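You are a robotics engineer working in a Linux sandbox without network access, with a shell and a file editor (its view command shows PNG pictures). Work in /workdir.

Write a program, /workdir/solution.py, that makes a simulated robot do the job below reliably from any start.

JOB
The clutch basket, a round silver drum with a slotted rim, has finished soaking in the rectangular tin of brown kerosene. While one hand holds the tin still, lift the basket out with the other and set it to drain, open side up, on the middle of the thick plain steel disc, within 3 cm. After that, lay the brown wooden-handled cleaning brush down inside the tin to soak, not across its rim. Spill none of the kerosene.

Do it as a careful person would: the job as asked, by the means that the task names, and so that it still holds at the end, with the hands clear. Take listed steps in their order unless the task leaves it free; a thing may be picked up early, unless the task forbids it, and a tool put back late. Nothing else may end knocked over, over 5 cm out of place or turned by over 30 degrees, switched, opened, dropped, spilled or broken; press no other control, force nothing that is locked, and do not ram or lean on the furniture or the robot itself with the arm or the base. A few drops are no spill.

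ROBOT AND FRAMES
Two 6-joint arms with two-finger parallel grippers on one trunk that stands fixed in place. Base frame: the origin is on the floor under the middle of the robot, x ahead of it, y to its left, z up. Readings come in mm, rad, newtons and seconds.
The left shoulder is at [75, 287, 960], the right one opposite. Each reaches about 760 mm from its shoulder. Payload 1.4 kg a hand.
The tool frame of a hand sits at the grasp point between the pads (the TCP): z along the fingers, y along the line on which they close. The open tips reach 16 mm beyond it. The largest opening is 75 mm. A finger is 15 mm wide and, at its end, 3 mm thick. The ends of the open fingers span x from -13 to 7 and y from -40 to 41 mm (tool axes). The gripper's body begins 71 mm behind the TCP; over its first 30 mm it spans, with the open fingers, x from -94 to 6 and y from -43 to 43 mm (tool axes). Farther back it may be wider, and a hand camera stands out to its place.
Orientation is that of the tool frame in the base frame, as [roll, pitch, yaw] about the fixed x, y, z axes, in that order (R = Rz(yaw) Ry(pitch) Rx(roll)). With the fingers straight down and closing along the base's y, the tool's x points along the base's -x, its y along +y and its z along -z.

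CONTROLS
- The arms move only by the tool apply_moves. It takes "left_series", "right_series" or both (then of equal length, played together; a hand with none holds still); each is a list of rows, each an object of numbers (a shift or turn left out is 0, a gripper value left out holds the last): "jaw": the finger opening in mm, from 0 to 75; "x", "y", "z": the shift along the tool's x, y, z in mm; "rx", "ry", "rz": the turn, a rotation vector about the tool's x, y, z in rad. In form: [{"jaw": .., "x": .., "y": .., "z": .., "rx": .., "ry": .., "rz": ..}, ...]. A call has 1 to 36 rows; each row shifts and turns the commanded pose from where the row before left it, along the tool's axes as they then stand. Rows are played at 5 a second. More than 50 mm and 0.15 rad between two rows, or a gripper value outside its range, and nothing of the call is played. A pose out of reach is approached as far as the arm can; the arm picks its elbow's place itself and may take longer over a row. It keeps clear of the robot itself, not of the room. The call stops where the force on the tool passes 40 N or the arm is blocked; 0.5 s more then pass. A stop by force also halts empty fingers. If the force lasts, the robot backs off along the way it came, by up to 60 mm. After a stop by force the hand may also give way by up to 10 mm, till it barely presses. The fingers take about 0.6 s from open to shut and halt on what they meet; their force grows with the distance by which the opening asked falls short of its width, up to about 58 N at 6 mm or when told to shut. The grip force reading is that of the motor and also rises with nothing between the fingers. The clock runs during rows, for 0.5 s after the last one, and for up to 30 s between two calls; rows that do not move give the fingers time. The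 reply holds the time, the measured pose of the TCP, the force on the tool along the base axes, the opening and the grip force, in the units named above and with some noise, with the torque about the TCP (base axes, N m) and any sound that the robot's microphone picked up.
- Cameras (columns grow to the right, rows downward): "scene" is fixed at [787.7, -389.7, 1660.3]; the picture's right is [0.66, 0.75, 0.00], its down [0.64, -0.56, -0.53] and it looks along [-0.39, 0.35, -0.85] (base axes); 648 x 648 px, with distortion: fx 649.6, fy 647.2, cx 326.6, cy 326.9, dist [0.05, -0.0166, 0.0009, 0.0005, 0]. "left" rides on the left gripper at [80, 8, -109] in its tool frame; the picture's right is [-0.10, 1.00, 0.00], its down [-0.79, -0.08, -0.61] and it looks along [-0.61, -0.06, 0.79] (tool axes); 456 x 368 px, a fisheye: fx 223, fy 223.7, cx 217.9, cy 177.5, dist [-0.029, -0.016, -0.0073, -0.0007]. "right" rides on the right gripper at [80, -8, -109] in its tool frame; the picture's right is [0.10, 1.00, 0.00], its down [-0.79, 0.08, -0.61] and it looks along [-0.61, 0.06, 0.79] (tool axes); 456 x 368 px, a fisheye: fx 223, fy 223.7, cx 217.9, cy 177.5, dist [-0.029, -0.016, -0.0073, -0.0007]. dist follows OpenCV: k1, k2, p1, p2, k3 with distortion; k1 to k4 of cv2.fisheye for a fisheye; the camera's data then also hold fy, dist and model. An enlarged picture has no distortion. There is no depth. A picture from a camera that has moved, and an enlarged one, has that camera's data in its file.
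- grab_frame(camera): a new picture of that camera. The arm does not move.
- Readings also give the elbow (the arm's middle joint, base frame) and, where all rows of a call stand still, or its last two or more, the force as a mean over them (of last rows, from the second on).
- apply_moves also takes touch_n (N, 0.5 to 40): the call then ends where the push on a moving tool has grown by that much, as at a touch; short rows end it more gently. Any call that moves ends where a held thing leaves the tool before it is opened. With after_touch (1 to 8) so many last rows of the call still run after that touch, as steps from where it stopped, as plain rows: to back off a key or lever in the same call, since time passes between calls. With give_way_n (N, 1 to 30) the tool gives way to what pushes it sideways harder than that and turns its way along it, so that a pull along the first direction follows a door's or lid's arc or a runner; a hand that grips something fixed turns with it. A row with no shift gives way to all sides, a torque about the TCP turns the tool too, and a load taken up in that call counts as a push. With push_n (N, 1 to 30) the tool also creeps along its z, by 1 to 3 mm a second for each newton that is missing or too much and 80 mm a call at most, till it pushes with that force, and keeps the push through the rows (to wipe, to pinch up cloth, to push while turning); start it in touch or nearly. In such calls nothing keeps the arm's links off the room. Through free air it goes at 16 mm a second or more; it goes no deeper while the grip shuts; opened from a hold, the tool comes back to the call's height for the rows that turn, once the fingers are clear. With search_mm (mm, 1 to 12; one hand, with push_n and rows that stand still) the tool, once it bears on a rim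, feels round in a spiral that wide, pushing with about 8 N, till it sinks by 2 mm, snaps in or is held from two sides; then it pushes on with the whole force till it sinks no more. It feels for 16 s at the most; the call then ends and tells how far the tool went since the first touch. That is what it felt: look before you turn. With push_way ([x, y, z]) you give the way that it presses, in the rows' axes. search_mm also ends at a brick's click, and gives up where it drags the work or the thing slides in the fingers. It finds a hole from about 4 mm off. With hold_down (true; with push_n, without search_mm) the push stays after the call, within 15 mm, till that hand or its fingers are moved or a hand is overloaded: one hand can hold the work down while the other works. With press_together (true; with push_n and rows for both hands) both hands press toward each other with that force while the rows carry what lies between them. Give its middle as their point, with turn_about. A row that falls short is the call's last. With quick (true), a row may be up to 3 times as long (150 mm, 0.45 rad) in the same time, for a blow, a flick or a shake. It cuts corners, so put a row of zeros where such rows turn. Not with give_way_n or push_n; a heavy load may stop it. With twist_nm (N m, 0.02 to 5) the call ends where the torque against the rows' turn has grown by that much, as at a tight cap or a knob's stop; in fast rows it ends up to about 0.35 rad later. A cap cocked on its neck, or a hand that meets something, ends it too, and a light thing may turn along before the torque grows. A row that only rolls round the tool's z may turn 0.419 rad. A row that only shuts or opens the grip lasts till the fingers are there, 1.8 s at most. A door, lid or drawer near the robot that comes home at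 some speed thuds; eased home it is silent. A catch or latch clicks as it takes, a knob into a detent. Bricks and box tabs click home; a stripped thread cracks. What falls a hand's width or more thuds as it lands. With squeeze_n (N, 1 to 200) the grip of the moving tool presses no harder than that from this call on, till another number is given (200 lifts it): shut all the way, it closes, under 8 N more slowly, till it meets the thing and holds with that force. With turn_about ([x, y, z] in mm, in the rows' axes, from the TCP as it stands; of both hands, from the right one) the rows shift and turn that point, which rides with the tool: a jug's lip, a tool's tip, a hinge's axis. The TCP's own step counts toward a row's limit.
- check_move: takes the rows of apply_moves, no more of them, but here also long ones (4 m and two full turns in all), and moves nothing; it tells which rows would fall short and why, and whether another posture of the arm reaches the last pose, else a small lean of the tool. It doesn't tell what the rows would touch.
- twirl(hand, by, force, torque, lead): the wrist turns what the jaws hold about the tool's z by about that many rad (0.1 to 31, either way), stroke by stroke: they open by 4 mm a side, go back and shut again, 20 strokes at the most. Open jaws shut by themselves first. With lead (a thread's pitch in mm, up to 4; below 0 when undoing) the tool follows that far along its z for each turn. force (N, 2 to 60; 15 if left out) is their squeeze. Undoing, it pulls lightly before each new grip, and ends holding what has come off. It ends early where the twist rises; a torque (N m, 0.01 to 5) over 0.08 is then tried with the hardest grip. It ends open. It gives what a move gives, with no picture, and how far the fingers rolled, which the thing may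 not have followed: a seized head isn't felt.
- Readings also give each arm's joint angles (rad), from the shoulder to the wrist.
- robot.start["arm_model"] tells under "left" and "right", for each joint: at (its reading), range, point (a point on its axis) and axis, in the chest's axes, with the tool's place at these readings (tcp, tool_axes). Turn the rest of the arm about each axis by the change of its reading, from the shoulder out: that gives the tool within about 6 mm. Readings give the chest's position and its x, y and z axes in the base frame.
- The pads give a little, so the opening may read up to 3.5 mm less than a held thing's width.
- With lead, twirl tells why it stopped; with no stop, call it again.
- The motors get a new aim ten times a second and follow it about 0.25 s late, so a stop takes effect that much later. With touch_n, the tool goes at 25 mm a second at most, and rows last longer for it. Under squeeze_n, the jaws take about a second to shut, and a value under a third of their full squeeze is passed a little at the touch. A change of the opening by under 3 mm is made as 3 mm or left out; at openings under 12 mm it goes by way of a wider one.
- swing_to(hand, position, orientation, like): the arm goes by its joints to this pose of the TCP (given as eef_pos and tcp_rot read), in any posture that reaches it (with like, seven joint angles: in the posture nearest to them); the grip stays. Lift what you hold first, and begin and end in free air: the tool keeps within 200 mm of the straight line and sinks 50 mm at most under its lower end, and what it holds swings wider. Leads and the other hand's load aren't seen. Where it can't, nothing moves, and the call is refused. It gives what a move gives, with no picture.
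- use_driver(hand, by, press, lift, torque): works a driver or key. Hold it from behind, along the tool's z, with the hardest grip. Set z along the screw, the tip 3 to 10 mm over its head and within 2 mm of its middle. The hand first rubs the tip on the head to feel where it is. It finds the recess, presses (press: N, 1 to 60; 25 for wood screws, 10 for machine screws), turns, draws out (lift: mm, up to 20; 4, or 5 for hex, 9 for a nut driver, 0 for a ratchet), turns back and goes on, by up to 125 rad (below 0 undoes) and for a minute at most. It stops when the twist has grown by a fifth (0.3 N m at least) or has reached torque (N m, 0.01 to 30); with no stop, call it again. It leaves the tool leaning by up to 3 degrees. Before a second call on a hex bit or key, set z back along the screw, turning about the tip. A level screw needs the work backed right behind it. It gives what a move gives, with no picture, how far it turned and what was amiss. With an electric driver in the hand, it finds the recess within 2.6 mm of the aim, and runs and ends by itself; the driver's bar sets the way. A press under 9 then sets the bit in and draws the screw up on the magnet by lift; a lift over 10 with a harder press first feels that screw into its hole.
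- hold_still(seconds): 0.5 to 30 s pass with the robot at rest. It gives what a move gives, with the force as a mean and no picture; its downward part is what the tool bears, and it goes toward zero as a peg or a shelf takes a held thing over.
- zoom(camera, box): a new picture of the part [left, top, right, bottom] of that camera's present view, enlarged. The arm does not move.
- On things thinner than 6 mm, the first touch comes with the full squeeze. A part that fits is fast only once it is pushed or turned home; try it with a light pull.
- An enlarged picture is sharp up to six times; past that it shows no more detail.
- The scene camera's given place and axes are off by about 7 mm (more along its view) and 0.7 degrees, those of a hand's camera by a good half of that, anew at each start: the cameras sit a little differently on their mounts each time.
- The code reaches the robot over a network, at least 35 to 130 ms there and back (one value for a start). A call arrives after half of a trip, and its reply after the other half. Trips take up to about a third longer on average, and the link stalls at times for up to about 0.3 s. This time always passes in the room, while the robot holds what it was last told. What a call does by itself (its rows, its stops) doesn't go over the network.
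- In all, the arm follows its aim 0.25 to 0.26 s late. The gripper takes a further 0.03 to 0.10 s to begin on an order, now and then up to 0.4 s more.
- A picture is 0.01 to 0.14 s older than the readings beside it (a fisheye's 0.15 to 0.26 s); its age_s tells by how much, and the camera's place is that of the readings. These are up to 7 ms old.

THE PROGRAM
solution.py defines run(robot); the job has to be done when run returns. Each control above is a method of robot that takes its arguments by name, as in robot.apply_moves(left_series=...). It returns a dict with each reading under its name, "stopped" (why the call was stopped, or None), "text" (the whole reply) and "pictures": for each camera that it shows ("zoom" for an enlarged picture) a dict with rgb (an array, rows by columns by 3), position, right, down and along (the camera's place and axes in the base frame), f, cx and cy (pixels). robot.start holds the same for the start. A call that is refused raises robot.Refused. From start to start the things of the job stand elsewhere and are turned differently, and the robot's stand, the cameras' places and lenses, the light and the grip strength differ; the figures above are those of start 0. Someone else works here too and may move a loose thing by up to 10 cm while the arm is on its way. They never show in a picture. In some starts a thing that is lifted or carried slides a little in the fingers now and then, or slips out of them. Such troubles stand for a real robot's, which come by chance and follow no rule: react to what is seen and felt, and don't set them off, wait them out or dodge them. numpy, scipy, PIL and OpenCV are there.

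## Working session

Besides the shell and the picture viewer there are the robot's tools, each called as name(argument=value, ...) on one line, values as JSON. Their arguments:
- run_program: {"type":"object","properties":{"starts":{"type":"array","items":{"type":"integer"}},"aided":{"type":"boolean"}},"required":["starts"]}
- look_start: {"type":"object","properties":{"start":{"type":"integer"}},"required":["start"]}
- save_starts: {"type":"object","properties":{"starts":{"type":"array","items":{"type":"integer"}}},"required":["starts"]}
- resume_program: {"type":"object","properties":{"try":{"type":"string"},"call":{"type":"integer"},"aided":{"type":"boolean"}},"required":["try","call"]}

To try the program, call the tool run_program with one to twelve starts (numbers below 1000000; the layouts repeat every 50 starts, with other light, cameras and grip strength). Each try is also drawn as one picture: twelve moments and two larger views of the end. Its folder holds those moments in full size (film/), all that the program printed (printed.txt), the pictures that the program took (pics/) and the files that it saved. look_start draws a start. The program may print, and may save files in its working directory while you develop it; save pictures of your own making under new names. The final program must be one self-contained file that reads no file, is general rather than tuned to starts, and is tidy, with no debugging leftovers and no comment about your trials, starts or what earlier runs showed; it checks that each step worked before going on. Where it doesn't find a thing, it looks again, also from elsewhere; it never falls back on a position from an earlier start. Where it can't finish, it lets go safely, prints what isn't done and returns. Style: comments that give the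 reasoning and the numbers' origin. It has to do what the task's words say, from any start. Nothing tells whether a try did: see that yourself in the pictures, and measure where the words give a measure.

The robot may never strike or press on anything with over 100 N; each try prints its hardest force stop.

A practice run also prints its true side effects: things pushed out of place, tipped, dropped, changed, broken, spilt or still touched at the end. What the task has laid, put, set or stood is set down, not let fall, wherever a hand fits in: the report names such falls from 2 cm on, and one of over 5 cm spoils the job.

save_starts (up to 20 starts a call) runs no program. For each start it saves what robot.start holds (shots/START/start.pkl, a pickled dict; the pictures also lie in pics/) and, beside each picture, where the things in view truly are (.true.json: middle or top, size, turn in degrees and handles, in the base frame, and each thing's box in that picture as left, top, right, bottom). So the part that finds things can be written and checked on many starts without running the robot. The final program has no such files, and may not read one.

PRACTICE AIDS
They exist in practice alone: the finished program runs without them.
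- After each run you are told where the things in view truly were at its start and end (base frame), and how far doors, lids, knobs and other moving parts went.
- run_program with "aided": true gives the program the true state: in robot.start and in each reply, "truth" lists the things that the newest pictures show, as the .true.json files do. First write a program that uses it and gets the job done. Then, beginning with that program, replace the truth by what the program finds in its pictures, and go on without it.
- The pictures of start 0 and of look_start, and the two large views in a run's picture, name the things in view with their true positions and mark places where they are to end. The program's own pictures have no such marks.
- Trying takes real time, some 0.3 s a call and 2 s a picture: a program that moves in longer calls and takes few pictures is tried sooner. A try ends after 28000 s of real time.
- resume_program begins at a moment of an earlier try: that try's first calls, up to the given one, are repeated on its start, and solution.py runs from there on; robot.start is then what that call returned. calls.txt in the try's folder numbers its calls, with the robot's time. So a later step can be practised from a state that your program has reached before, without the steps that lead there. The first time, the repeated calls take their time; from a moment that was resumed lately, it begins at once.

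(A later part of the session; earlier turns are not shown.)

```bash
cd /workdir && cat > dev/endmont.py <<'E'
import sys,glob
from PIL import Image, ImageDraw
run=sys.argv[1]
ds=sorted(glob.glob(f'runs/{run}_start*'))
W=400
M=Image.new('RGB',(W*4,W*3))
for i,d in enumerate(ds):
    f=sorted(glob.glob(d+'/film/*.png'))[-1]
    im=Image.open(f).convert('RGB'); w,h=im.size
    im=im.crop((int(w*.1),int(h*.2),int(w*.9),h)).resize((W,W),Image.LANCZOS)
    ImageDraw.Draw(im).text((4,4),d.split('_')[-1],fill=(255,255,0))
    M.paste(im,((i%4)*W,(i//4)*W))
M.save(f'/tmp/end_{run}.png')
E
python3 dev/endmont.py 052; sed -n 1,420p solution.py
```

```text
"""Drain the clutch basket on the steel disc, then lay the cleaning brush in the kerosene tin.

The left hand pinches the tin's wall while the right hand lifts the basket by one tab of its
rim and stands it on the disc. Then the left hand takes the brush by its handle and slips it
into the tin along a diagonal, by way of the bench if it first has to be grasped another way.

The things are found by fitting their edges to pictures: roughly with the scene camera, then
from close by with the camera of the hand that goes there. The same fit shows how far that
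hand truly is from its readings. Heights are felt by touch. Each step ends with a look at its
result, and is repeated from how things then lie if that is not as asked.

Lengths are in mm. Joint angles and rotation vectors are in rad, all other angles in degrees.
"""
import contextlib
import functools
import itertools
from collections import namedtuple

import cv2
import numpy as np
from scipy.linalg import block_diag
from scipy.spatial.transform import Rotation

# Sizes of the things, measured on enlarged pictures. A thing's pose is a 4 x 4 matrix in the
# base frame, with its origin in the middle of its top.
BENCH_Z = 760.0
TIN_HALF = np.array([84.2, 104.0])      # to the middle of the rolled rim; the long side is y
TIN_HEIGHT = 75.0
TIN_FLOOR = 4.0                         # inner floor above the bench
KEROSENE_DEPTH = 39.0                   # with the basket in it
KEROSENE_DROP = 6.0                     # when the basket is taken out
BASKET_HEIGHT = 43.0
BASKET_RADIUS = 67.0                    # of the gear ring at its foot
TAB_RADII = (58.3, 63.0)                # the slotted rim: twelve tabs, 17 degrees wide
TAB_ANGLES = np.arange(15, 360, 30)
TAB_HEIGHT = 24.0                       # above the basket's floor
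DISC_RADIUS = 59.0
DISC_HEIGHT = 26.0
BRUSH_HEIGHT = 12.5                     # of the handle's top, lying on the bench
HANDLE_THICKNESS = 11.0
# Half-width along the handle up to the ferrule, and along the ferrule; x points to the bristles.
HANDLE_PROFILE = np.array([[-86, 0], [-86, 3.9], [-81.5, 8.5], [-65.7, 10.8], [-32.8, 10.7],
                           [-1.4, 7.7], [13.9, 10.6], [24.9, 22.5], [34.9, 26.6], [45.4, 26.3]])
FERRULE_PROFILE = np.array([[46, 27], [79, 27]])
# With the splayed bristles, as far out as they are stiff enough to catch on a wall.
BRUSH_OUTLINE = np.array([(x, side * y, 0) for side in (-1, 1)
                          for x, y in (*HANDLE_PROFILE, (118, 37))])

CAMERA = (80, 0, -109)                  # a hand's camera in its tool frame, as given
WORK_AREA = ((280, 800), (-600, 600))   # x and y of the part of the bench that the arms reach
CLEAR_Z = 900.0                         # a basket held at this height passes 25 mm over the tin


class Trouble(Exception):
    """A step cannot be finished."""


class Missing(Trouble):
    """A thing is not seen anywhere on the bench."""


class OutOfReach(Trouble):
    """None of the planned poses can be reached."""


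# ---------------------------------------------------------------------------------- poses

def shift(x=0.0, y=0.0, z=0.0):
    pose = np.eye(4)
    pose[:3, 3] = x, y, z
    return pose


def spin(vector):
    """Pose that turns by a rotation vector (rad)."""
    pose = np.eye(4)
    pose[:3, :3] = cv2.Rodrigues(np.asarray(vector, float))[0]
    return pose


def turn(x=0.0, y=0.0, z=0.0):
    """Pose that turns by a rotation vector in degrees."""
    return spin(np.radians([x, y, z]))


def inverse(pose):
    return np.linalg.inv(pose)


def place(pose, points):
    """Points given in a pose's own frame, in the frame that it stands in."""
    return np.asarray(points, float) @ pose[:3, :3].T + pose[:3, 3]


def nudge(pose, step, pivot):
    """The pose turned by step[3:] about the pivot and shifted by step[:3], in base axes."""
    return shift(*(pivot + step[:3])) @ spin(step[3:]) @ shift(*-pivot) @ pose


def difference(a, b):
    """Shift (mm) and turn (rad) in base axes that take pose a to pose b."""
    return np.r_[b[:3, 3] - a[:3, 3], Rotation.from_matrix(b[:3, :3] @ a[:3, :3].T).as_rotvec()]


def between(a, b, part):
    return nudge(a, difference(a, b) * part, a[:3, 3])


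def apart(a, b):
    """Level distance between two poses."""
    return np.linalg.norm(a[:2, 3] - b[:2, 3])


def heading(pose):
    return np.degrees(np.arctan2(pose[1, 0], pose[0, 0]))


def angle(a, b):
    """Degrees by which two poses are turned against each other."""
    return np.degrees(np.linalg.norm(difference(a, b)[3:]))


def raised(pose, height):
    return shift(z=height) @ pose


def around(pose, reach):
    """The square area round a pose, as ranges of x and y."""
    return [(middle - reach, middle + reach) for middle in pose[:2, 3]]


def overlap(area, other):
    return all(low < top and bottom < high for (low, high), (bottom, top) in zip(area, other))


def pointing(tilt):
    """Tool axes with upright pads closing along y, the fingers tilted from down toward x."""
    return turn(y=180 - tilt)


def azimuth(tool):
    """The way that a hand faces, in degrees left of straight ahead."""
    return np.degrees(np.arctan2(-tool[0, 1], tool[1, 1]))


def lean(pose):
    """Degrees by which a thing's z axis, or a hand's fingers, are off the vertical."""
    return np.degrees(np.arccos(min(abs(pose[2, 2]), 1)))


def levelled(pose):
    """A thing's pose set upright by the smallest turn."""
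    axis = np.cross(pose[:3, 2], (0, 0, 1))
    upright = axis / (np.linalg.norm(axis) + 1e-9) * np.radians(lean(pose))
    return nudge(pose, np.r_[0, 0, 0, upright], pose[:3, 3])


def beside_tin(tin, points):
    """Level distance of points from the tin's wall (below 0 inside), and height over its rim."""
    local = place(inverse(tin), points)
    over = np.abs(local[..., :2]) - TIN_HALF
    return np.linalg.norm(np.maximum(over, 0), axis=-1) + np.minimum(over.max(-1), 0), local[..., 2]


def tin_gap(tin, points, side=0):
    """Distance of points from the tin's walls.

    With a side (1 outside, -1 inside), a point on the other side counts by its height alone.
    """
    level, height = beside_tin(tin, points)
    return np.where(level * side < 0, height, np.hypot(level, np.maximum(height, 0)))

# --------------------------------------------------------------------------------- seeing

# Kinds of edge: a thin bright line; a step bright on its inner side; any step; a line or a step.
RIDGE, BRIGHT, ANY, EITHER = range(4)
# Points on a thing's edges, their outward normals, the kind of edge, and whether it is seen
# always (0), only from behind (-1) or only from the front (1).
Shape = namedtuple("Shape", "points normals kinds facing")
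# How well a shape fits (0 to 1), its pose, and the true pose of the hand that saw it.
Sighting = namedtuple("Sighting", "merit pose tool")
# How a thing can come to rest: its top's height, its pitch, what it is on or in if that is not
# the bench, and by how much it must fit better than the usual ways to be believed.
Rest = namedtuple("Rest", "height pitch support handicap", defaults=(0, None, 0))
MISHAP = 0.1                            # the handicap of the unlikely; a true fit gains 0.2 or more


def make_shape(rows):
    points, normals, kinds, facing = map(np.array, zip(*rows))
    return Shape(points.astype(float), normals.astype(float), kinds, facing)


def radial(degrees):
    return np.array([np.cos(np.radians(degrees)), np.sin(np.radians(degrees)), 0.0])


@functools.lru_cache
def tin_shape(kerosene_depth):
    """The rim, and the dark kerosene's edge on those walls whose inner side is seen.

    The near rim is a bright line. The far one is only the end of the wall behind it, and so
    foreshortened in a hand's picture that it takes the kerosene's edge to fix the distance.
    """
    (a, b), corner = TIN_HALF, 9.0
    rim = [(np.sign(out) * (a - corner, b - corner, 0) + corner * out, out)
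           for out in map(radial, (45, 135, 225, 315))]
    for sign in (-1, 1):
        rim += [((sign * a, y, 0), (sign, 0, 0)) for y in np.linspace(corner - b, b - corner, 25)]
        rim += [((x, sign * b, 0), (0, sign, 0)) for x in np.linspace(corner - a, a - corner, 21)]
    rows = []
    for point, out in np.array(rim):
        rows += [(point, out, RIDGE, 1), (point + 0.8 * out + (0, 0, 0.8), out, EITHER, -1),
                 (point - 2.2 * out - (0, 0, TIN_HEIGHT - kerosene_depth), -out, BRIGHT, 1)]
    return make_shape(rows)


def basket_shape():
    """The tabs' tops. Only their far edges count: a near one has the tab's side behind it."""
    rows, (inner, outer) = [], TAB_RADII
    for tab in TAB_ANGLES:
        for out in map(radial, tab + np.array([-6, 0, 6])):
            rows += [(outer * out, out, BRIGHT, -1), (inner * out, -out, BRIGHT, -1)]
        for sign, z in itertools.product((-1, 1), (0, -2)):
            end = tab + 8.5 * sign
            rows.append((radial(end) * (inner + outer) / 2 + (0, 0, z), radial(end + 90 * sign),
                         BRIGHT, -1))
    # The dark bore in the hub tells the basket from the disc, which is as wide as its rim.
    rows += [(10.8 * out - (0, 0, 19), -out, BRIGHT, 0) for out in map(radial, range(0, 360, 30))]
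    return make_shape(rows)


def disc_shape():
    """The edge of its polished top, which is brighter than the bench in any light."""
    ring = map(radial, range(0, 360, 5))
    return make_shape([(DISC_RADIUS * out, out, BRIGHT, 0) for out in ring])


def brush_shape():
    """Outline of handle and ferrule: the upper edge all round, the lower one where it shows."""
    rows = []
    for profile, top in ((HANDLE_PROFILE, 0), (FERRULE_PROFILE, 1)):
        for (a, b), side in itertools.product(zip(profile, profile[1:]), (-1, 1)):
            length = np.linalg.norm(b - a)
            out = np.array([a[1] - b[1], side * (b[0] - a[0]), 0]) / length
            count = int(length / 4) + 1
            for part in (np.arange(count) + 0.5) / count:
                x, y = a + (b - a) * part
                rows += [((x, side * y, top), out, ANY, 0),
                         ((x, side * y, -top - HANDLE_THICKNESS), out, ANY, 1)]
    # The hanging hole and the ferrule's two bright bands fix the place along the brush.
    rows += [(2.8 * out - (73.4, 0, 0), -out, BRIGHT, 0) for out in map(radial, range(0, 360, 45))]
    rows += [((x, y, 2.2), (1, 0, 0), RIDGE, 0) for x in (50.3, 74) for y in range(-24, 25, 6)]
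    return make_shape(rows)


def spread(level=0.0, height=0.0, tilt=0.0, yaw=0.0):
    """How far a pose may be off (mm and degrees). Each column is a nudge of one deviation."""
    return np.diag([level, level, height, *np.radians([tilt, tilt, yaw])])


class View:
    """A picture with its camera. A hand's camera is put where that hand truly is."""

    def __init__(self, picture, hand=None):
        self.picture, self.hand = picture, hand
        self.camera = shift(*picture["position"])
        self.camera[:3, :3] = np.transpose([picture[k] for k in ("right", "down", "along")])
        self.tool, self.doubt = self.camera, spread(height=12)  # the scene camera's error
        rgb = picture["rgb"].astype(np.float32)
        # In logarithms an edge's strength does not depend on the light or the colour cast.
        self.colour = cv2.GaussianBlur(np.log(rgb + 20), (0, 0), 0.7)
        self.open = np.ones(rgb.shape[:2], np.uint8)
        if hand:
            self.tool, self.doubt = hand.pose, hand.doubt
            self.camera = hand.pose @ inverse(hand.read) @ self.camera
            self.hide_gripper()
        self.open = cv2.erode(self.open, np.ones((7, 7)), borderValue=0)

    def hide(self, points):
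        """Leave out what lies behind the hull of these points."""
        outline = cv2.convexHull(self.project(points).round().astype(np.int32))
        cv2.fillConvexPoly(self.open, outline, 0)

    def hide_gripper(self):
        """Leave out the fisheye's black corners, the fingers and the gripper's body."""
        rows, columns = np.indices(self.open.shape)
        self.open[np.hypot(columns - self.picture["cx"], rows - self.picture["cy"])
                  > 0.99 * self.picture["f"]] = 0
        spheres = hand_spheres(self.hand.opening)
        finger = spheres[spheres[:, 2] > -70, :3]
        self.hide(place(self.tool, spheres[(spheres[:, 2] < -70) & (spheres[:, 0] < 10), :3]))
        for side in (-1, 1):
            outer = finger[finger[:, 1] * side > 0]
            pad = outer * (1, 0, 1) + (0, side * self.hand.opening / 2, 0)
            self.hide(place(self.tool, np.r_[outer, pad]))

    def project(self, points):
        picture = self.picture
        x, y, z = np.moveaxis((points - self.camera[:3, 3]) @ self.camera[:3, :3], -1, 0)
        if picture.get("model") == "fisheye":
            radius = np.hypot(x, y) + 1e-9
            theta = np.minimum(np.arctan2(radius, z), 1.3)      # the polynomial folds back later
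            scale = theta * np.polyval([*picture["dist"][::-1], 1], theta ** 2) / radius
            x, y = x * scale, y * scale
        else:
            x, y = x / np.maximum(z, 1), y / np.maximum(z, 1)
            k1, k2, p1, p2, k3 = picture.get("dist", np.zeros(5))
            square = np.minimum(x * x + y * y, 1.5)
            scale = np.polyval([k3, k2, k1, 1], square)
            x, y = (x * scale + 2 * p1 * x * y + p2 * (square + 2 * x * x),
                    y * scale + 2 * p2 * x * y + p1 * (square + 2 * y * y))
        return np.stack([picture["f"] * x + picture["cx"],
                         picture.get("fy", picture["f"]) * y + picture["cy"]], -1)

    def shows(self, points, tin=None):
        """Which points are in the picture and hidden neither by the gripper nor by the tin."""
        shown = sample(self.open, self.project(points), cv2.BORDER_CONSTANT) > 0
        if tin is not None:
            # Follow the sight line up to the rim's height: it must not pass through a wall.
            sight = self.camera[:3, 3] - points
            part = np.clip((tin[2, 3] + 2 - points[..., 2]) / np.maximum(sight[..., 2], 1), 0, 1)
            start, height = beside_tin(tin, points)
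            for share in (0.33, 0.67, 1):
                level = beside_tin(tin, points + sight * (share * part)[..., None])[0]
                shown &= (height > -3) | (level * np.sign(start) > 3)
        return shown


def sample(image, pixels, border=cv2.BORDER_REPLICATE):
    grid = np.float32(pixels).reshape(-1, pixels.shape[-2], 2)
    values = cv2.remap(image, grid, None, cv2.INTER_LINEAR, borderMode=border)
    return values.reshape(pixels.shape[:-1] + image.shape[2:])


def edge_responses(colour_at):
    """Strength of each kind of edge, from the colours at offsets (px) along its normal."""
    def grey(colour):
        return (colour[..., 1] + colour[..., 2]) / 2    # kerosene is dark in green and blue
    change = colour_at(-1) - colour_at(1)
    step = grey(change)
    flanks = np.maximum(grey(colour_at(-2.5)), grey(colour_at(2.5)))
    # A rim may be barely brighter than its wall; the step behind it helps then.
    ridge = 1.5 * (grey(colour_at(0)) - flanks) + 0.25 * np.abs(step)
    # Brown wood can be as bright as the grey bench: red against blue tells them apart.
    tinted = 0.6 * np.abs(step) + 1.5 * np.abs(change[..., 0] - change[..., 2])
    return ridge, step, tinted, np.maximum(ridge, tinted)


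def find_edges(view, pixels, across, kinds, reach):
    """Offset (px) and strength (0 to 1) of the best edge within reach across each point."""
    offsets = np.arange(-reach, reach + 0.1, 0.5)
    response = np.choose(kinds[:, None], edge_responses(
        lambda k: sample(view.colour, pixels[:, None] + (offsets + k)[:, None] * across[:, None])))
    response = response * np.exp(-0.5 * (offsets / (1.2 * reach)) ** 2)
    rows, peak = np.arange(len(pixels)), np.clip(response.argmax(1), 1, len(offsets) - 2)
    a, b, c = (response[rows, peak + k] for k in (-1, 0, 1))
    fraction = np.clip((c - a) / np.maximum(2 * (2 * b - a - c), 1e-6), -1, 1)
    return offsets[peak] + 0.5 * fraction, np.clip(b / 0.3, 0, 1)


def track(view, shape, guess, doubt, amounts, tin):
    """Pull a shape onto the picture's edges, looking less far in each round.

    A nudge of the thing and one about the TCP, for the hand's error, are both solved for, in
    amounts of their doubts. These decide which of the two takes up what is seen. The tin's pose
    tells what its walls hide; it is None where the shape is the tin's own.
    """
    tcp, score, seen = view.tool[:3, 3], 0.0, 0.0
    for reach in (12, 9, 6, 4, 3, 2, 2):
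        nudges = doubt @ amounts
        pose = nudge(nudge(guess, nudges[:6], guess[:3, 3]), nudges[6:], tcp)
        points, normals = place(pose, shape.points), shape.normals @ pose[:3, :3].T
        sight = view.camera[:3, 3] - points
        front = (sight * normals).sum(1) / np.linalg.norm(sight, axis=1)
        turned_to_us = shape.facing * (front - 0.1) >= 0
        used = turned_to_us & view.shows(points, pose if tin is None else tin)
        seen = used.sum() / turned_to_us.sum()
        if used.sum() < 12:
            return amounts, 0.0, 0.0
        points, normals = points[used], normals[used]
        pixels = view.project(points)
        slopes = np.stack([view.project(points + axis) - pixels for axis in np.eye(3)], -1)
        along = np.einsum("nij,nj->ni", slopes, np.cross(normals, pose[:3, 2]))
        across = along[:, ::-1] * (1, -1) / (np.linalg.norm(along, axis=1)[:, None] + 1e-9)
        gain = np.einsum("ni,nij->nj", across, slopes)
        outward = np.where((gain * normals).sum(1) < 0, -1, 1)[:, None]
        across, gain = across * outward, gain * outward
        offsets, strength = find_edges(view, pixels, across, shape.kinds[used], reach)
        jacobian = np.c_[gain, np.cross(points - pose[:3, 3], gain),
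                         gain, np.cross(points - tcp, gain)] @ doubt
        step = np.zeros(len(amounts))
        for _ in range(4):
            # Stray edges lose their weight; neighbouring points are not independent, hence / 3.
            misses = offsets - jacobian @ step
            weights = strength / (1 + (4 * misses / reach) ** 2) ** 2 / max(0.7, reach / 4) ** 2 / 3
            step = np.linalg.solve(jacobian.T @ (jacobian * weights[:, None]) + np.eye(len(step)),
                                   jacobian.T @ (weights * offsets) - amounts)
        amounts = amounts + step
        # An edge may be missed by a pixel, and by the 0.8 mm to which the shapes are known.
        slack = np.hypot(1, 0.8 * np.linalg.norm(gain, axis=1))
        score = np.mean(strength * np.exp(-((offsets - jacobian @ step) / slack) ** 2))
    # Seen from afar and edge-on, an outline shrinks to some pixels and would fit any clutter.
    outline = view.project(place(pose, shape.points[used] * (1, 1, 0)))
    size = cv2.contourArea(cv2.convexHull(np.float32(outline)))
    return amounts, score * min(size / 1000, 1), seen


def fit(view, shape, guess, thing_doubt, tin=None, tries=1):
    """Best of some tracks from scattered starts. Straying far from the guess costs merit.

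    The last starts lie round the best so far, which may have one side on a wrong edge.
    """
    doubt = block_diag(thing_doubt, view.doubt)
    scatter = np.random.default_rng(0).normal(size=(tries, doubt.shape[1]))
    scatter[0] = 0
    best, best_merit = None, -np.inf
    for number, start in enumerate(scatter):
        start = best + 0.5 * start if number > 0.7 * tries else 0.85 * start
        amounts, score, seen = track(view, shape, guess, doubt, start, tin)
        merit = score * np.sqrt(seen) - 0.002 * amounts @ amounts   # 0.02 at three deviations
```

View /tmp/end_052.png

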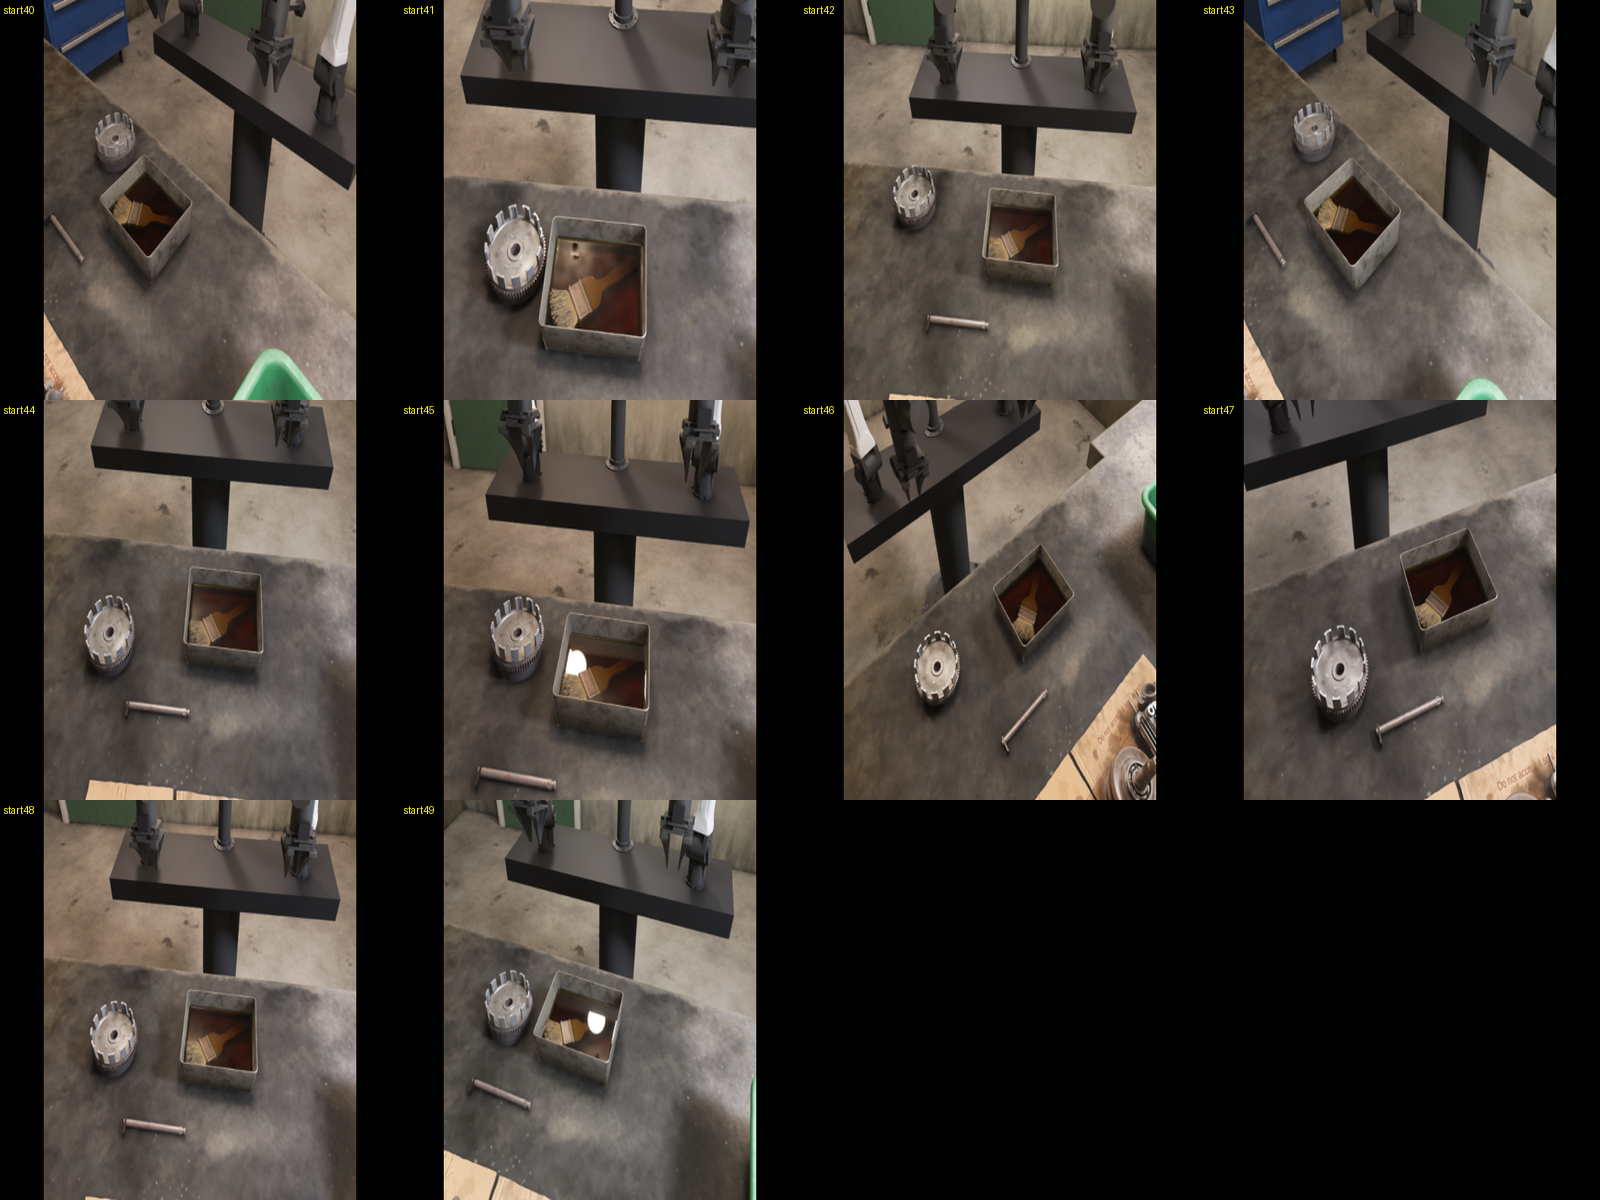

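```bash
cd /workdir && sed -n 420,930p solution.py
```

```text
        merit = score * np.sqrt(seen) - 0.002 * amounts @ amounts   # 0.02 at three deviations
        if merit > best_merit:
            best, best_merit = amounts, merit
    nudges = doubt @ best
    tool = inverse(nudge(np.eye(4), nudges[6:], view.tool[:3, 3])) @ view.tool
    return Sighting(best_merit, nudge(guess, nudges[:6], guess[:3, 3]), tool)


def best_of(sightings):
    return max(sightings, key=lambda sighting: sighting.merit)


def search(view, shape, height, yaws, area, tin):
    """The six likeliest poses of a level thing with its top at this height, anywhere in the area.

    The picture is redrawn as seen from above on that level, where the outline has its true
    size; its edges then vote for each place on a 2.5 mm grid and each yaw.
    """
    cell = 2.5
    margin = int(np.linalg.norm(shape.points, axis=1).max() / cell) + 2
    (x0, x1), (y0, y1) = area
    xs = x0 + cell * np.arange(-margin, (x1 - x0) // cell + margin, 0.5)
    ys = y0 + cell * np.arange(-margin, (y1 - y0) // cell + margin, 0.5)
    plane = np.stack([*np.meshgrid(xs, ys), np.full((len(ys), len(xs)), height)], -1)
    top = sample(view.colour, view.project(plane))
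    shown = view.shows(plane[::2, ::2], tin)
    grid = np.moveaxis(np.indices(top.shape[:2], np.float32)[::-1], 0, -1)
    responses = [edge_responses(lambda k: sample(top, grid + np.float32(k * radial(way)[:2])))
                 for way in range(0, 360, 20)]
    votes = {}
    for way, kind in itertools.product(range(18), set(shape.kinds)):
        # Taking off the response along the edge keeps clutter from voting for everything.
        along = np.maximum(responses[(way + 4) % 18][kind], responses[(way + 14) % 18][kind])
        strength = np.clip((responses[way][kind] - np.maximum(along, 0)) / 0.25, 0, 1)
        strength = cv2.dilate(np.float32(strength), np.ones((5, 5)))[::2, ::2]
        votes[way, kind] = np.where(shown, strength, np.float32(0.25))
    level = shape.points[:, 2] > -1
    rows, columns = np.subtract(shown.shape, 2 * margin)
    best, best_yaw = np.zeros((rows, columns), np.float32), np.zeros((rows, columns))
    for yaw in yaws:
        steps = np.rint(place(turn(z=yaw), shape.points[level]) / cell).astype(int) + margin
        normals = place(turn(z=yaw), shape.normals[level])
        ways = np.rint(np.degrees(np.arctan2(normals[:, 1], normals[:, 0])) / 20).astype(int) % 18
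        total = sum(votes[way, kind][j:j + rows, i:i + columns]
                    for (i, j, _), way, kind in zip(steps, ways, shape.kinds[level]))
        best_yaw[total > best] = yaw
        best = np.maximum(best, total)
    poses = []
    for _ in range(6):
        j, i = np.unravel_index(best.argmax(), best.shape)
        poses.append(shift(x0 + i * cell, y0 + j * cell, height) @ turn(z=best_yaw[j, i]))
        cv2.circle(best, (int(i), int(j)), 8, 0, -1)
    return poses


class Thing:
    """A thing of the job: what it looks like, and its pose as last seen."""

    def __init__(self, name, shape, rests, period, sure, bulk=None, leanings=None):
        self.name, self.shape, self.rests = name, shape, rests
        self.period = period            # it looks the same after a turn by so many degrees
        self.sure = sure                # a merit that clutter does not reach
        self.bulk = bulk                # for what is carried: points whose hull holds all of it
        self.leanings = leanings        # gives the poses in which it can lean on a tin
        self.pose, self.lost = None, True
        self.handled = False            # till then it can only rest in the first way

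    def spot(self, view, area, tin):
        """The best sighting of the thing: on the bench within an area, or on another thing."""
        facing = 0 if self.pose is None else heading(self.pose)
        yaws = facing + np.arange(-self.period / 2, self.period / 2, 4)
        # One track finds its way from about a degree off; a hand's tilt is unsure both ways.
        tries = 10 + int(10 * np.degrees(view.doubt[3, 3]) ** 2)
        sightings = []
        for height, pitch, support, handicap in self.rests if self.handled else self.rests[:1]:
            where = area
            if support:
                if not overlap(area, around(support.pose, 60)):
                    continue
                where = around(support.pose, 60)
            found = search(view, self.shape, height, yaws, where, tin)
            guesses = [(pose, tries // 10) for pose in found]
            if self.pose is not None and (not support or apart(self.pose, support.pose) < 60):
                guesses.append((shift(*self.pose[:2, 3], height) @ turn(z=facing), tries))
            # What leans or floats does so at no exact angle.
            doubt = spread(8, 4, 3, 3) if abs(pitch) > 2 else spread(level=8, yaw=3)
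            for guess, count in guesses:
                sighting = fit(view, self.shape, guess @ turn(y=pitch), doubt, tin, count)
                sightings.append(self.charged(sighting, handicap))
        best = best_of(sightings)
        if self.handled and best.merit < self.sure + 0.15:
            return best_of([best, self.spot_leaning(view, best.pose, tin)])
        return best

    def spot_leaning(self, view, roughly, tin):
        """A thing that has fallen may lean in any way: try it as last seen, and on other things."""
        guesses, known = [roughly], lean(self.pose) > 10
        if known:
            guesses.append(self.pose)
        if self.leanings:
            # From a hand, low down, clutter fits too many of the poses against the tin.
            quick = [fit(view, self.shape, pose, spread(8, 5, 5, 4), tin)
                     for pose in self.leanings(roughly, None if view.hand else tin)]
            guesses += [seen.pose for seen in sorted(quick, key=lambda seen: -seen.merit)[:8]]
        fits = (fit(view, self.shape, pose, spread(8, 10, 7, 4), tin, 30) for pose in guesses)
        return best_of(self.charged(sighting, 0 if known else MISHAP) for sighting in fits)

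    def charged(self, sighting, handicap):
        """Things are seldom moved, and clutter offers many other places: those must fit better.

        The cameras disagree by up to 30 mm and 10 degrees, so that much is no move.
        """
        stayed = (self.pose is not None and apart(sighting.pose, self.pose) < 30
                  and angle(sighting.pose, self.pose) < 20)
        return sighting._replace(merit=sighting.merit - (handicap if stayed else MISHAP))


def leaning_baskets(roughly, tin):
    """The basket with one edge on the ground, and its underside on the disc or against the tin."""
    def tipped(tilt):
        return turn(y=-tilt) @ shift(BASKET_RADIUS, 0, BASKET_HEIGHT)
    yaws, depth = (0, 10, 20), TIN_HEIGHT - TIN_FLOOR
    # On the disc's edge it leans by about 15 degrees, wherever it seems to be.
    for way, foot, yaw in itertools.product(range(0, 360, 45), (43, 55, 67), yaws):
        on_bench = shift(*roughly[:2, 3], BENCH_Z) @ turn(z=way)
        yield on_bench @ shift(-foot) @ tipped(15) @ turn(z=yaw)
    for wall, outside, tilt, along, yaw in itertools.product(
            range(0 if tin is None else 4), (0, 180), range(15, 56, 10), range(-60, 61, 20), yaws):
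        foot = min(depth / np.sin(np.radians(tilt)), 2 * BASKET_RADIUS) * np.cos(np.radians(tilt))
        if outside or abs(along) < TIN_HALF[1 - wall % 2] - BASKET_RADIUS + 5:
            at_wall = tin @ turn(z=90 * wall) @ shift(TIN_HALF[wall % 2], along, -depth)
            yield at_wall @ turn(z=outside) @ shift(-foot) @ tipped(tilt) @ turn(z=yaw)


def job_things():
    """The tin, the basket, the disc and the brush, none of them found yet.

    Each is taken as seen at a merit between what its own edges give (0.45 and more) and what
    tools and stains on the bench can give for its shape (0.17 to 0.35).
    """
    rim, disc_top = BENCH_Z + TIN_HEIGHT, BENCH_Z + DISC_HEIGHT
    tin = Thing("tin", tin_shape(KEROSENE_DEPTH), [Rest(rim)], period=180, sure=0.43)
    disc = Thing("disc", disc_shape(), [Rest(disc_top)], period=1, sure=0.3)

    ring = np.array([radial(way) for way in range(0, 360, 20)])
    bulk = np.r_[ring * (TAB_RADII[1] + 3), ring * (BASKET_RADIUS + 3) - (0, 0, BASKET_HEIGHT)]
    rests = [Rest(BENCH_Z + TIN_FLOOR + BASKET_HEIGHT),     # in the tin or on the bench
             Rest(disc_top + BASKET_HEIGHT, 0, disc)]
    basket = Thing("basket", basket_shape(), rests, period=30, sure=0.38, bulk=bulk,
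                   leanings=leaning_baskets)

    bulk = np.r_[BRUSH_OUTLINE, BRUSH_OUTLINE - (0, 0, BRUSH_HEIGHT)]
    rests = [Rest(BENCH_Z + BRUSH_HEIGHT, -1),              # the ferrule lifts its head a little
             Rest(BENCH_Z + 27, -7, tin),                   # soaking: the head floats
             Rest(rim + BRUSH_HEIGHT, 0, tin, MISHAP),      # across the rim
             Rest(rim - 15, 22, tin, MISHAP),               # its handle on the rim
             Rest(rim - 32, -21, tin, MISHAP)]              # its head on the rim
    brush = Thing("brush", brush_shape(), rests, period=360, sure=0.36, bulk=bulk)
    return tin, basket, disc, brush

# ----------------------------------------------------------------------------------- arms

class Hand:
    """One arm with its gripper and camera. Poses going in and out are true poses.

    The motors' readings are some mm and degrees off; the camera measures that error (see
    correct), and the hand takes it into account. The soft joints trail their command by their
    friction and their load, so each joint is commanded that far ahead.
    """

    JOINTS = [0, 1, 3, 4, 5, 6]             # the third of the seven readings is not a joint
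    # About 80 % of how far each joint trails in free motion: falling short is mended by one
    # more step the same way, while overshooting means crossing the whole dead band again.
    FRICTION = np.radians([0.15, 0.6, 0.35, 0.35, 0.28, 0.28])
    MOST_LOAD = 0.14                        # rad; about twice what the basket weighs the wrist down
    FIRST_DOUBT = spread(10, 12, 6, 4.5)    # the readings are off by up to 25 mm and 10 degrees
    # rad: the elbow at full stretch, and the bends that leave 4 and 25 mm of reach in hand.
    ELBOW_STRETCHED, ELBOW_TIGHT, ELBOW_EASY = 0.27, 0.45, 0.85

    def __init__(self, robot, name):
        self.robot, self.name = robot, name
        self.side = 1 if name == "left" else -1
        start, model = robot.start, robot.start["arm_model"][name]
        chest = shift(*start["chest position"])
        chest[:3, :3] = np.transpose(start["chest axes"])
        self.model_angles = np.array(model["at"])[self.JOINTS]
        self.limits = np.array(model["range"])[self.JOINTS].T + [[0.01], [-0.01]]
        self.limits[0, 2] = self.ELBOW_STRETCHED
        self.pivots = place(chest, model["point"])[self.JOINTS]
        self.axes = (np.array(model["axis"]) @ chest[:3, :3].T)[self.JOINTS]
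        tool = shift(*model["tcp"])
        tool[:3, :3] = Rotation.from_matrix(np.transpose(model["tool_axes"])).as_matrix()
        self.model_tool = chest @ tool
        self.offset = np.zeros(3)           # true minus read position, base axes
        self.twist = np.zeros(3)            # the same for the orientation, by wrist joint
        self.doubt = self.FIRST_DOUBT       # how far the true pose may still be off
        self.load = np.zeros(6)             # how far gravity holds each joint off its command
        self.idle_load = self.load          # the same with empty fingers
        self.shut = False
        self.carried = None                 # the thing in the fingers
        self.held = np.eye(4)               # its pose in the tool frame
        self.way_back = []                  # poses that lead back to where it was taken from
        self.blocked = []                   # poses that it did not get to
        self.take_readings(start)
        self.command = self.read

    def take_readings(self, reply):
        self.read = shift(*reply[self.name + "_eef_pos"])
        self.read[:3, :3] = Rotation.from_euler("xyz", reply[self.name + "_tcp_rot"]).as_matrix()
        self.opening = reply[self.name + "_opening"]
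        seed = np.array(reply[self.name + "_joint angles"])[self.JOINTS]
        self.angles = self.solve(self.read, seed)[0]

    def wrist_axes(self, pose):
        """The wrist turns across the arm's plane, along the fingers, and square to both."""
        across = np.cross((0, 0, 1), pose[:3, 3] - self.pivots[0])
        across /= np.linalg.norm(across)
        return np.c_[across, pose[:3, 2], np.cross(across, pose[:3, 2])]

    def error(self, read):
        return np.r_[self.offset, self.wrist_axes(read) @ self.twist]

    @property
    def pose(self):
        return nudge(self.read, self.error(self.read), self.read[:3, 3])

    def correct(self, true_pose):
        error = difference(self.read, true_pose)
        self.offset, self.twist = error[:3], np.linalg.solve(self.wrist_axes(self.read), error[3:])
        self.doubt = spread(2, 4, 1, 1)     # what a change of posture or load adds again

    def as_read(self, pose):
        roughly = nudge(pose, -self.error(pose), pose[:3, 3])
        return nudge(pose, -self.error(roughly), pose[:3, 3])

    def forward(self, angles):
        """Tool pose at these joint angles, and its Jacobian."""
        link, pivots, axes = np.eye(4), [], []
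        for pivot, axis, angle in zip(self.pivots, self.axes, angles - self.model_angles):
            pivots.append(place(link, pivot))
            axes.append(link[:3, :3] @ axis)
            joint = spin(axis * angle)
            joint[:3, 3] = pivot - joint[:3, :3] @ pivot
            link = link @ joint
        tool = link @ self.model_tool
        return tool, np.c_[np.cross(axes, tool[:3, 3] - pivots), axes].T

    def solve(self, pose, angles):
        """Joint angles for a pose as read, by damped least squares, and the mm they miss it by."""
        weights = np.array([1, 1, 1, 200, 200, 200.0])      # a turn counts at the hand's length
        for _ in range(25):
            tool, jacobian = self.forward(angles)
            error = difference(tool, pose) * weights
            if np.linalg.norm(error) < 0.1:
                break
            jacobian = jacobian * weights[:, None]
            step = np.linalg.solve(jacobian.T @ jacobian + 20 * np.eye(6), jacobian.T @ error)
            angles = np.clip(angles + step / max(1, np.abs(step).max() / 0.5), *self.limits)
        return angles, np.linalg.norm(error)

    def ease(self, pose):
        """1 for a pose that leaves room for corrections, falling to 0 as the arm is stretched.

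        It is 0, too, where a joint is within 5 degrees of its stop.
        """
        angles, short = self.solve(self.as_read(pose), self.model_angles)
        spare = min((angles - self.limits[0]).min(), (self.limits[1] - angles).min())
        if short > 1 or spare < np.radians(5):
            return 0.0
        return np.interp(angles[2], (self.ELBOW_TIGHT, self.ELBOW_EASY), (0, 1))

    def over(self, pose, height=None):
        """A pose raised, by default clear of all things, and drawn back if the arm is too short."""
        height = max(0.0, CLEAR_Z - pose[2, 3]) if height is None else height
        most = 0.4 * (pose[2, 3] + height - BENCH_Z)        # less where things are near
        return max((shift(-back, 0, height) @ pose for back in np.linspace(0, most, 5)),
                   key=lambda above: min(self.ease(above), 0.6))

    def viewpoints(self, pose):
        """Poses from which to look at the place of a grasp or a placing, on the way down to it.

        What is carried hides the place when it is any nearer. An empty hand first stays 45 mm
        short, so that the near side of the thing is in the picture. It looks again lower down,
        with its camera still 55 mm above the tin's rim, so that it sees in.
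        """
        clear = CLEAR_Z - pose[2, 3]
        if self.carried:
            return [self.over(pose, max(55.0, clear))]
        low = max(40.0, BENCH_Z + TIN_HEIGHT + 55 - place(pose, CAMERA)[2])
        high = [self.over(shift(*-short * radial(azimuth(pose))) @ pose, max(low + 40, clear))
                for short in (45, 0)]
        return [max(high, key=lambda above: min(self.ease(above), 0.3)), self.over(pose, low)]

    def play(self, rows, **options):
        try:
            reply = self.robot.apply_moves(**{self.name + "_series": rows}, **options)
        except self.robot.Refused as refusal:
            raise Trouble(f"a move of the {self.name} hand was refused: {refusal}")
        self.take_readings(reply)
        stop = reply["stopped"] or "out of reach" in reply["text"] and "out of reach"
        if stop:
            self.command = self.read        # either makes the measured pose the commanded one
            raise Trouble(f"the {self.name} hand stopped short: {stop}")

    def drive(self, goal, speed):
        """Take the command to a goal along a straight line, easing in and out."""
        start, way = self.command, difference(self.command, goal)
        # Five rows a second; easing makes the middle rows 1.5 times the mean, hence 0.095 rad
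        # to stay under the limit of 0.15.
        count = int(max(np.linalg.norm(way[:3]) * 5 / speed, np.linalg.norm(way[3:]) / 0.095)) + 1
        parts = np.arange(count + 1) / count
        poses = [between(start, goal, part) for part in parts ** 2 * (3 - 2 * parts)]
        rows = []
        for a, b in zip(poses, poses[1:]):
            step = difference(a, b).reshape(2, 3) @ a[:3, :3]
            rows.append(dict(zip(("x", "y", "z", "rx", "ry", "rz"), map(float, step.ravel()))))
        rows.append({"x": 0.0})             # a still row lets the arm catch up before it is read
        for first in range(0, len(rows), 36):
            self.play(rows[first:first + 36])
        self.command = goal
        if self.carried and not self.grips():
            raise Trouble(f"the {self.carried.name} has left the fingers")

    def step_to(self, pose, speed):
        """One move with each joint commanded ahead; returns how far the joints then trail."""
        goal, near = self.as_read(pose), self.angles
        for part in (0.25, 0.5, 0.75):
            near = self.solve(between(self.read, goal, part), near)[0]
        angles, short = self.solve(goal, near)
        if short > 10:
            raise OutOfReach(f"the {self.name} hand does not reach that far")
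        way = np.clip((angles - near) / np.radians(0.03), -1, 1)
        aim = np.clip(angles + self.load + way * self.FRICTION, *self.limits)
        self.drive(self.forward(aim)[0], speed)
        return aim - self.angles

    def learn(self, lag):
        """In free air, what friction does not explain of a lag is load."""
        load = np.clip(self.load, lag - self.FRICTION, lag + self.FRICTION)
        self.load = np.clip(load, -self.MOST_LOAD, self.MOST_LOAD)

    def anchor(self):
        """Rise by 25 mm with a command that names the pose itself.

        Rows are steps from the commanded pose, and a stop of either arm resets that for both
        while they still sag. What it is then off by would pass for a load.
        """
        goal = self.as_read(self.over(self.pose, 25))
        angles = self.solve(goal, self.angles)[0]
        with contextlib.suppress(self.robot.Refused):
            reply = self.robot.swing_to(
                hand=self.name, position=goal[:3, 3].tolist(),
                orientation=Rotation.from_matrix(goal[:3, :3]).as_euler("xyz").tolist(),
                like=np.insert(angles, 2, 0).tolist())
            self.take_readings(reply)
            self.command = self.read if reply["stopped"] else goal
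            self.load = self.idle_load = np.zeros(6)
            self.learn(self.solve(self.command, angles)[0] - self.angles)

    def miss(self, pose):
        """Distance from a pose in mm; a turn counts as far as it moves the gripper's body."""
        return np.linalg.norm(difference(self.pose, pose) * [1, 1, 1, 100, 100, 100])

    def move(self, pose, speed=120, within=np.inf):
        """Go to a pose in free air, stepping again while it is missed by over `within` mm."""
        for _ in range(4):
            self.learn(self.step_to(pose, speed))
            if self.miss(pose) < within:
                return
        if self.miss(pose) > 12:
            raise Trouble(f"the {self.name} hand does not get to where it is sent")

    def travel(self, pose, within=3):
        """Go up, across above everything on the bench, and down to a pose."""
        if apart(self.pose, pose) > 15 or angle(self.pose, pose) > 8:
            if self.pose[2, 3] < CLEAR_Z - 8:
                self.move(self.over(self.pose), within=8)
            swing = azimuth(pose) - azimuth(self.pose)
            if abs(swing) > 120:
                # The short way round might lead backward, through the wrist's stop.
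                halfway = between(self.pose, self.over(pose), 0.5)
                halfway[:3, :3] = (turn(z=swing / 2) @ self.pose)[:3, :3]
                self.move(halfway)
            if pose[2, 3] < CLEAR_Z:
                self.move(self.over(pose))
        self.move(pose, within=within)
        if not self.carried:
            self.idle_load = self.load      # taken here, where the fingers rub on nothing

    def lower(self, pose):
        """Go down to a pose among things, in short steps, and stop if something is in the way.

        The arm gives about 0.4 N for each mm that it is held back: one step is 10 N at most.
        A second step to the same pose makes up for friction, but not for an obstacle.
        """
        def held_back():
            return self.miss(raised(goal, min(self.pose[2, 3] - goal[2, 3], 0)))
        start = self.pose
        count = int(self.miss(pose) / 25) + 1
        for part in np.arange(1, count + 1) / count:
            goal, load = between(start, pose, part), self.load
            self.learn(self.step_to(goal, 60))
            if 9 < held_back() < 15:
                self.learn(self.step_to(goal, 60))
            if held_back() > 9:
                self.load = load
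                self.blocked.append(pose)
                raise Trouble(f"something is in the way of the {self.name} hand")
        if self.miss(pose) > 3:
            self.move(pose, 60, within=3)

    def touch_down(self, pose):
        """Go on down past a pose till something bears the hand; returns its height over the pose.

        The force reading is blurred by friction, but a soft arm that stays behind its aim
        by 5 mm is touching, and with only some 2 N.
        """
        for below in np.arange(pose[2, 3] - self.pose[2, 3] + 8, 21, 4):
            self.step_to(raised(pose, -below), 40)
            height = self.pose[2, 3] - pose[2, 3]
            if height + below > 5:
                return height
        raise Trouble(f"the {self.name} hand feels nothing under it")

    def jaws(self, opening, **options):
        self.play([{"jaw": float(opening)}, {"x": 0.0}], **options)

    def grips(self):
        """Shut on nothing the opening reads about 0; the thinnest thing held reads 3 mm."""
        return self.opening > 1.5

    def grip(self, force, widest):
        self.shut = True
        self.jaws(0, squeeze_n=force)
        if not self.grips() or self.opening > widest:
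            raise Trouble(f"the {self.name} hand's grip missed (opening {self.opening:.0f} mm)")

    def release(self, opening):
        """Open. The lead for a load comes off first, or the freed hand would spring up."""
        if self.carried:
            self.carried, self.held, self.load = None, np.eye(4), self.idle_load
            self.step_to(self.pose, 40)
        self.jaws(opening)
        self.shut = False


@functools.lru_cache
def hand_spheres(opening):
    """The hand as spheres (x, y, z, radius) in the tool frame, for planning round the tin.

    The fingers are wedges: 3 mm thick at the tip and, as the hand camera shows them, 25 mm
    at the root. The camera is a 30 mm cube on a rod from the wrist.
    """
    spheres = []
    for z, back, thickness in ((14, -13, 3), (-5, -20, 6), (-25, -35, 11), (-46, -55, 18),
                               (-67, -75, 25)):
        for x, y in itertools.product(np.linspace(back, 6, 4), (-1, 1)):
            spheres.append((x, y * (opening / 2 + thickness), z, 0))
    for x, y, z in itertools.product((-94, -44, 6), (-43, -20, 0, 20, 43), (-71, -86, -101)):
        spheres.append((x, y, z, 0))
    spheres += [(-44, 0, z, 36) for z in (-130, -170, -210)]
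    spheres += [(x, 0, -109 - (80 - x) / 3, 8) for x in (0, 20, 40, 60)] + [(*CAMERA, 26)]
    return np.array(spheres, float)


def room_round(tool, opening, tin):
    """Least gap to the tin's walls as the hand comes straight down to a pose.

    All but the fingers must also stay above the bench and out of the kerosene.
    """
    spheres = hand_spheres(opening)
    middles, radii = place(tool, spheres[:, :3]), spheres[:, 3]
    fingers = spheres[:, 2] > -70
    side = fingers * np.sign(beside_tin(tin, tool[:3, 3])[0])       # both on the TCP's side
    to_walls = np.min([tin_gap(tin, middles + (0, 0, up), side) - radii for up in (0, 20, 40, 60)])
    ground = BENCH_Z + KEROSENE_DEPTH * (beside_tin(tin, middles)[0] < 0)
    return min(to_walls, (middles[:, 2] - radii - ground)[~fingers].min())


def room_to_tub(tool, opening, tin):
    """Least gap to the bench's far left corner, which a wash tub, 150 mm high, takes up.

    The cameras seldom see it. It begins 50 mm beyond the tin's middle and 420 mm to its left,
    with a corner rounded by 40 mm.
    """
    spheres, rounding = hand_spheres(opening), 40
    corner = np.r_[tin[:2, 3] + (50, 420) + rounding, BENCH_Z + 150 - rounding]
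    short = (corner - place(tool, spheres[:, :3])) * (1, 1, -1)
    return (np.linalg.norm(np.maximum(short, 0), axis=1) - spheres[:, 3]).min() - rounding


def room_between(tool, other_tool):
    """Least gap between two hands."""
    spheres = hand_spheres(30)
    gaps = place(tool, spheres[:, :3])[:, None] - place(other_tool, spheres[:, :3])
    return (np.linalg.norm(gaps, axis=2) - spheres[:, 3] - spheres[:, 3, None]).min()


def standing(tilt):
    """A tilted tool above the origin, with the lowest edge of its fingertips at height 0."""
    return raised(pointing(tilt), -place(pointing(tilt), [(-13, 0, 16), (7, 0, 16)])[:, 2].min())

# ------------------------------------------------------------------------------- planning

# Openings in mm. The tin's wall and the tabs are under 5 mm thick and the handle is 22 mm wide,
# which leaves 12 mm or more on each side; inside the tin the fingers only just let go.
WALL_OPENING, TAB_OPENING, HANDLE_OPENING, TIN_OPENING = 40, 30, 56, 30
BRUSH_DIP = 10                          # degrees; its head is then 35 mm lower than its end


def choose(hand, options, former=None, loyalty=0):
```

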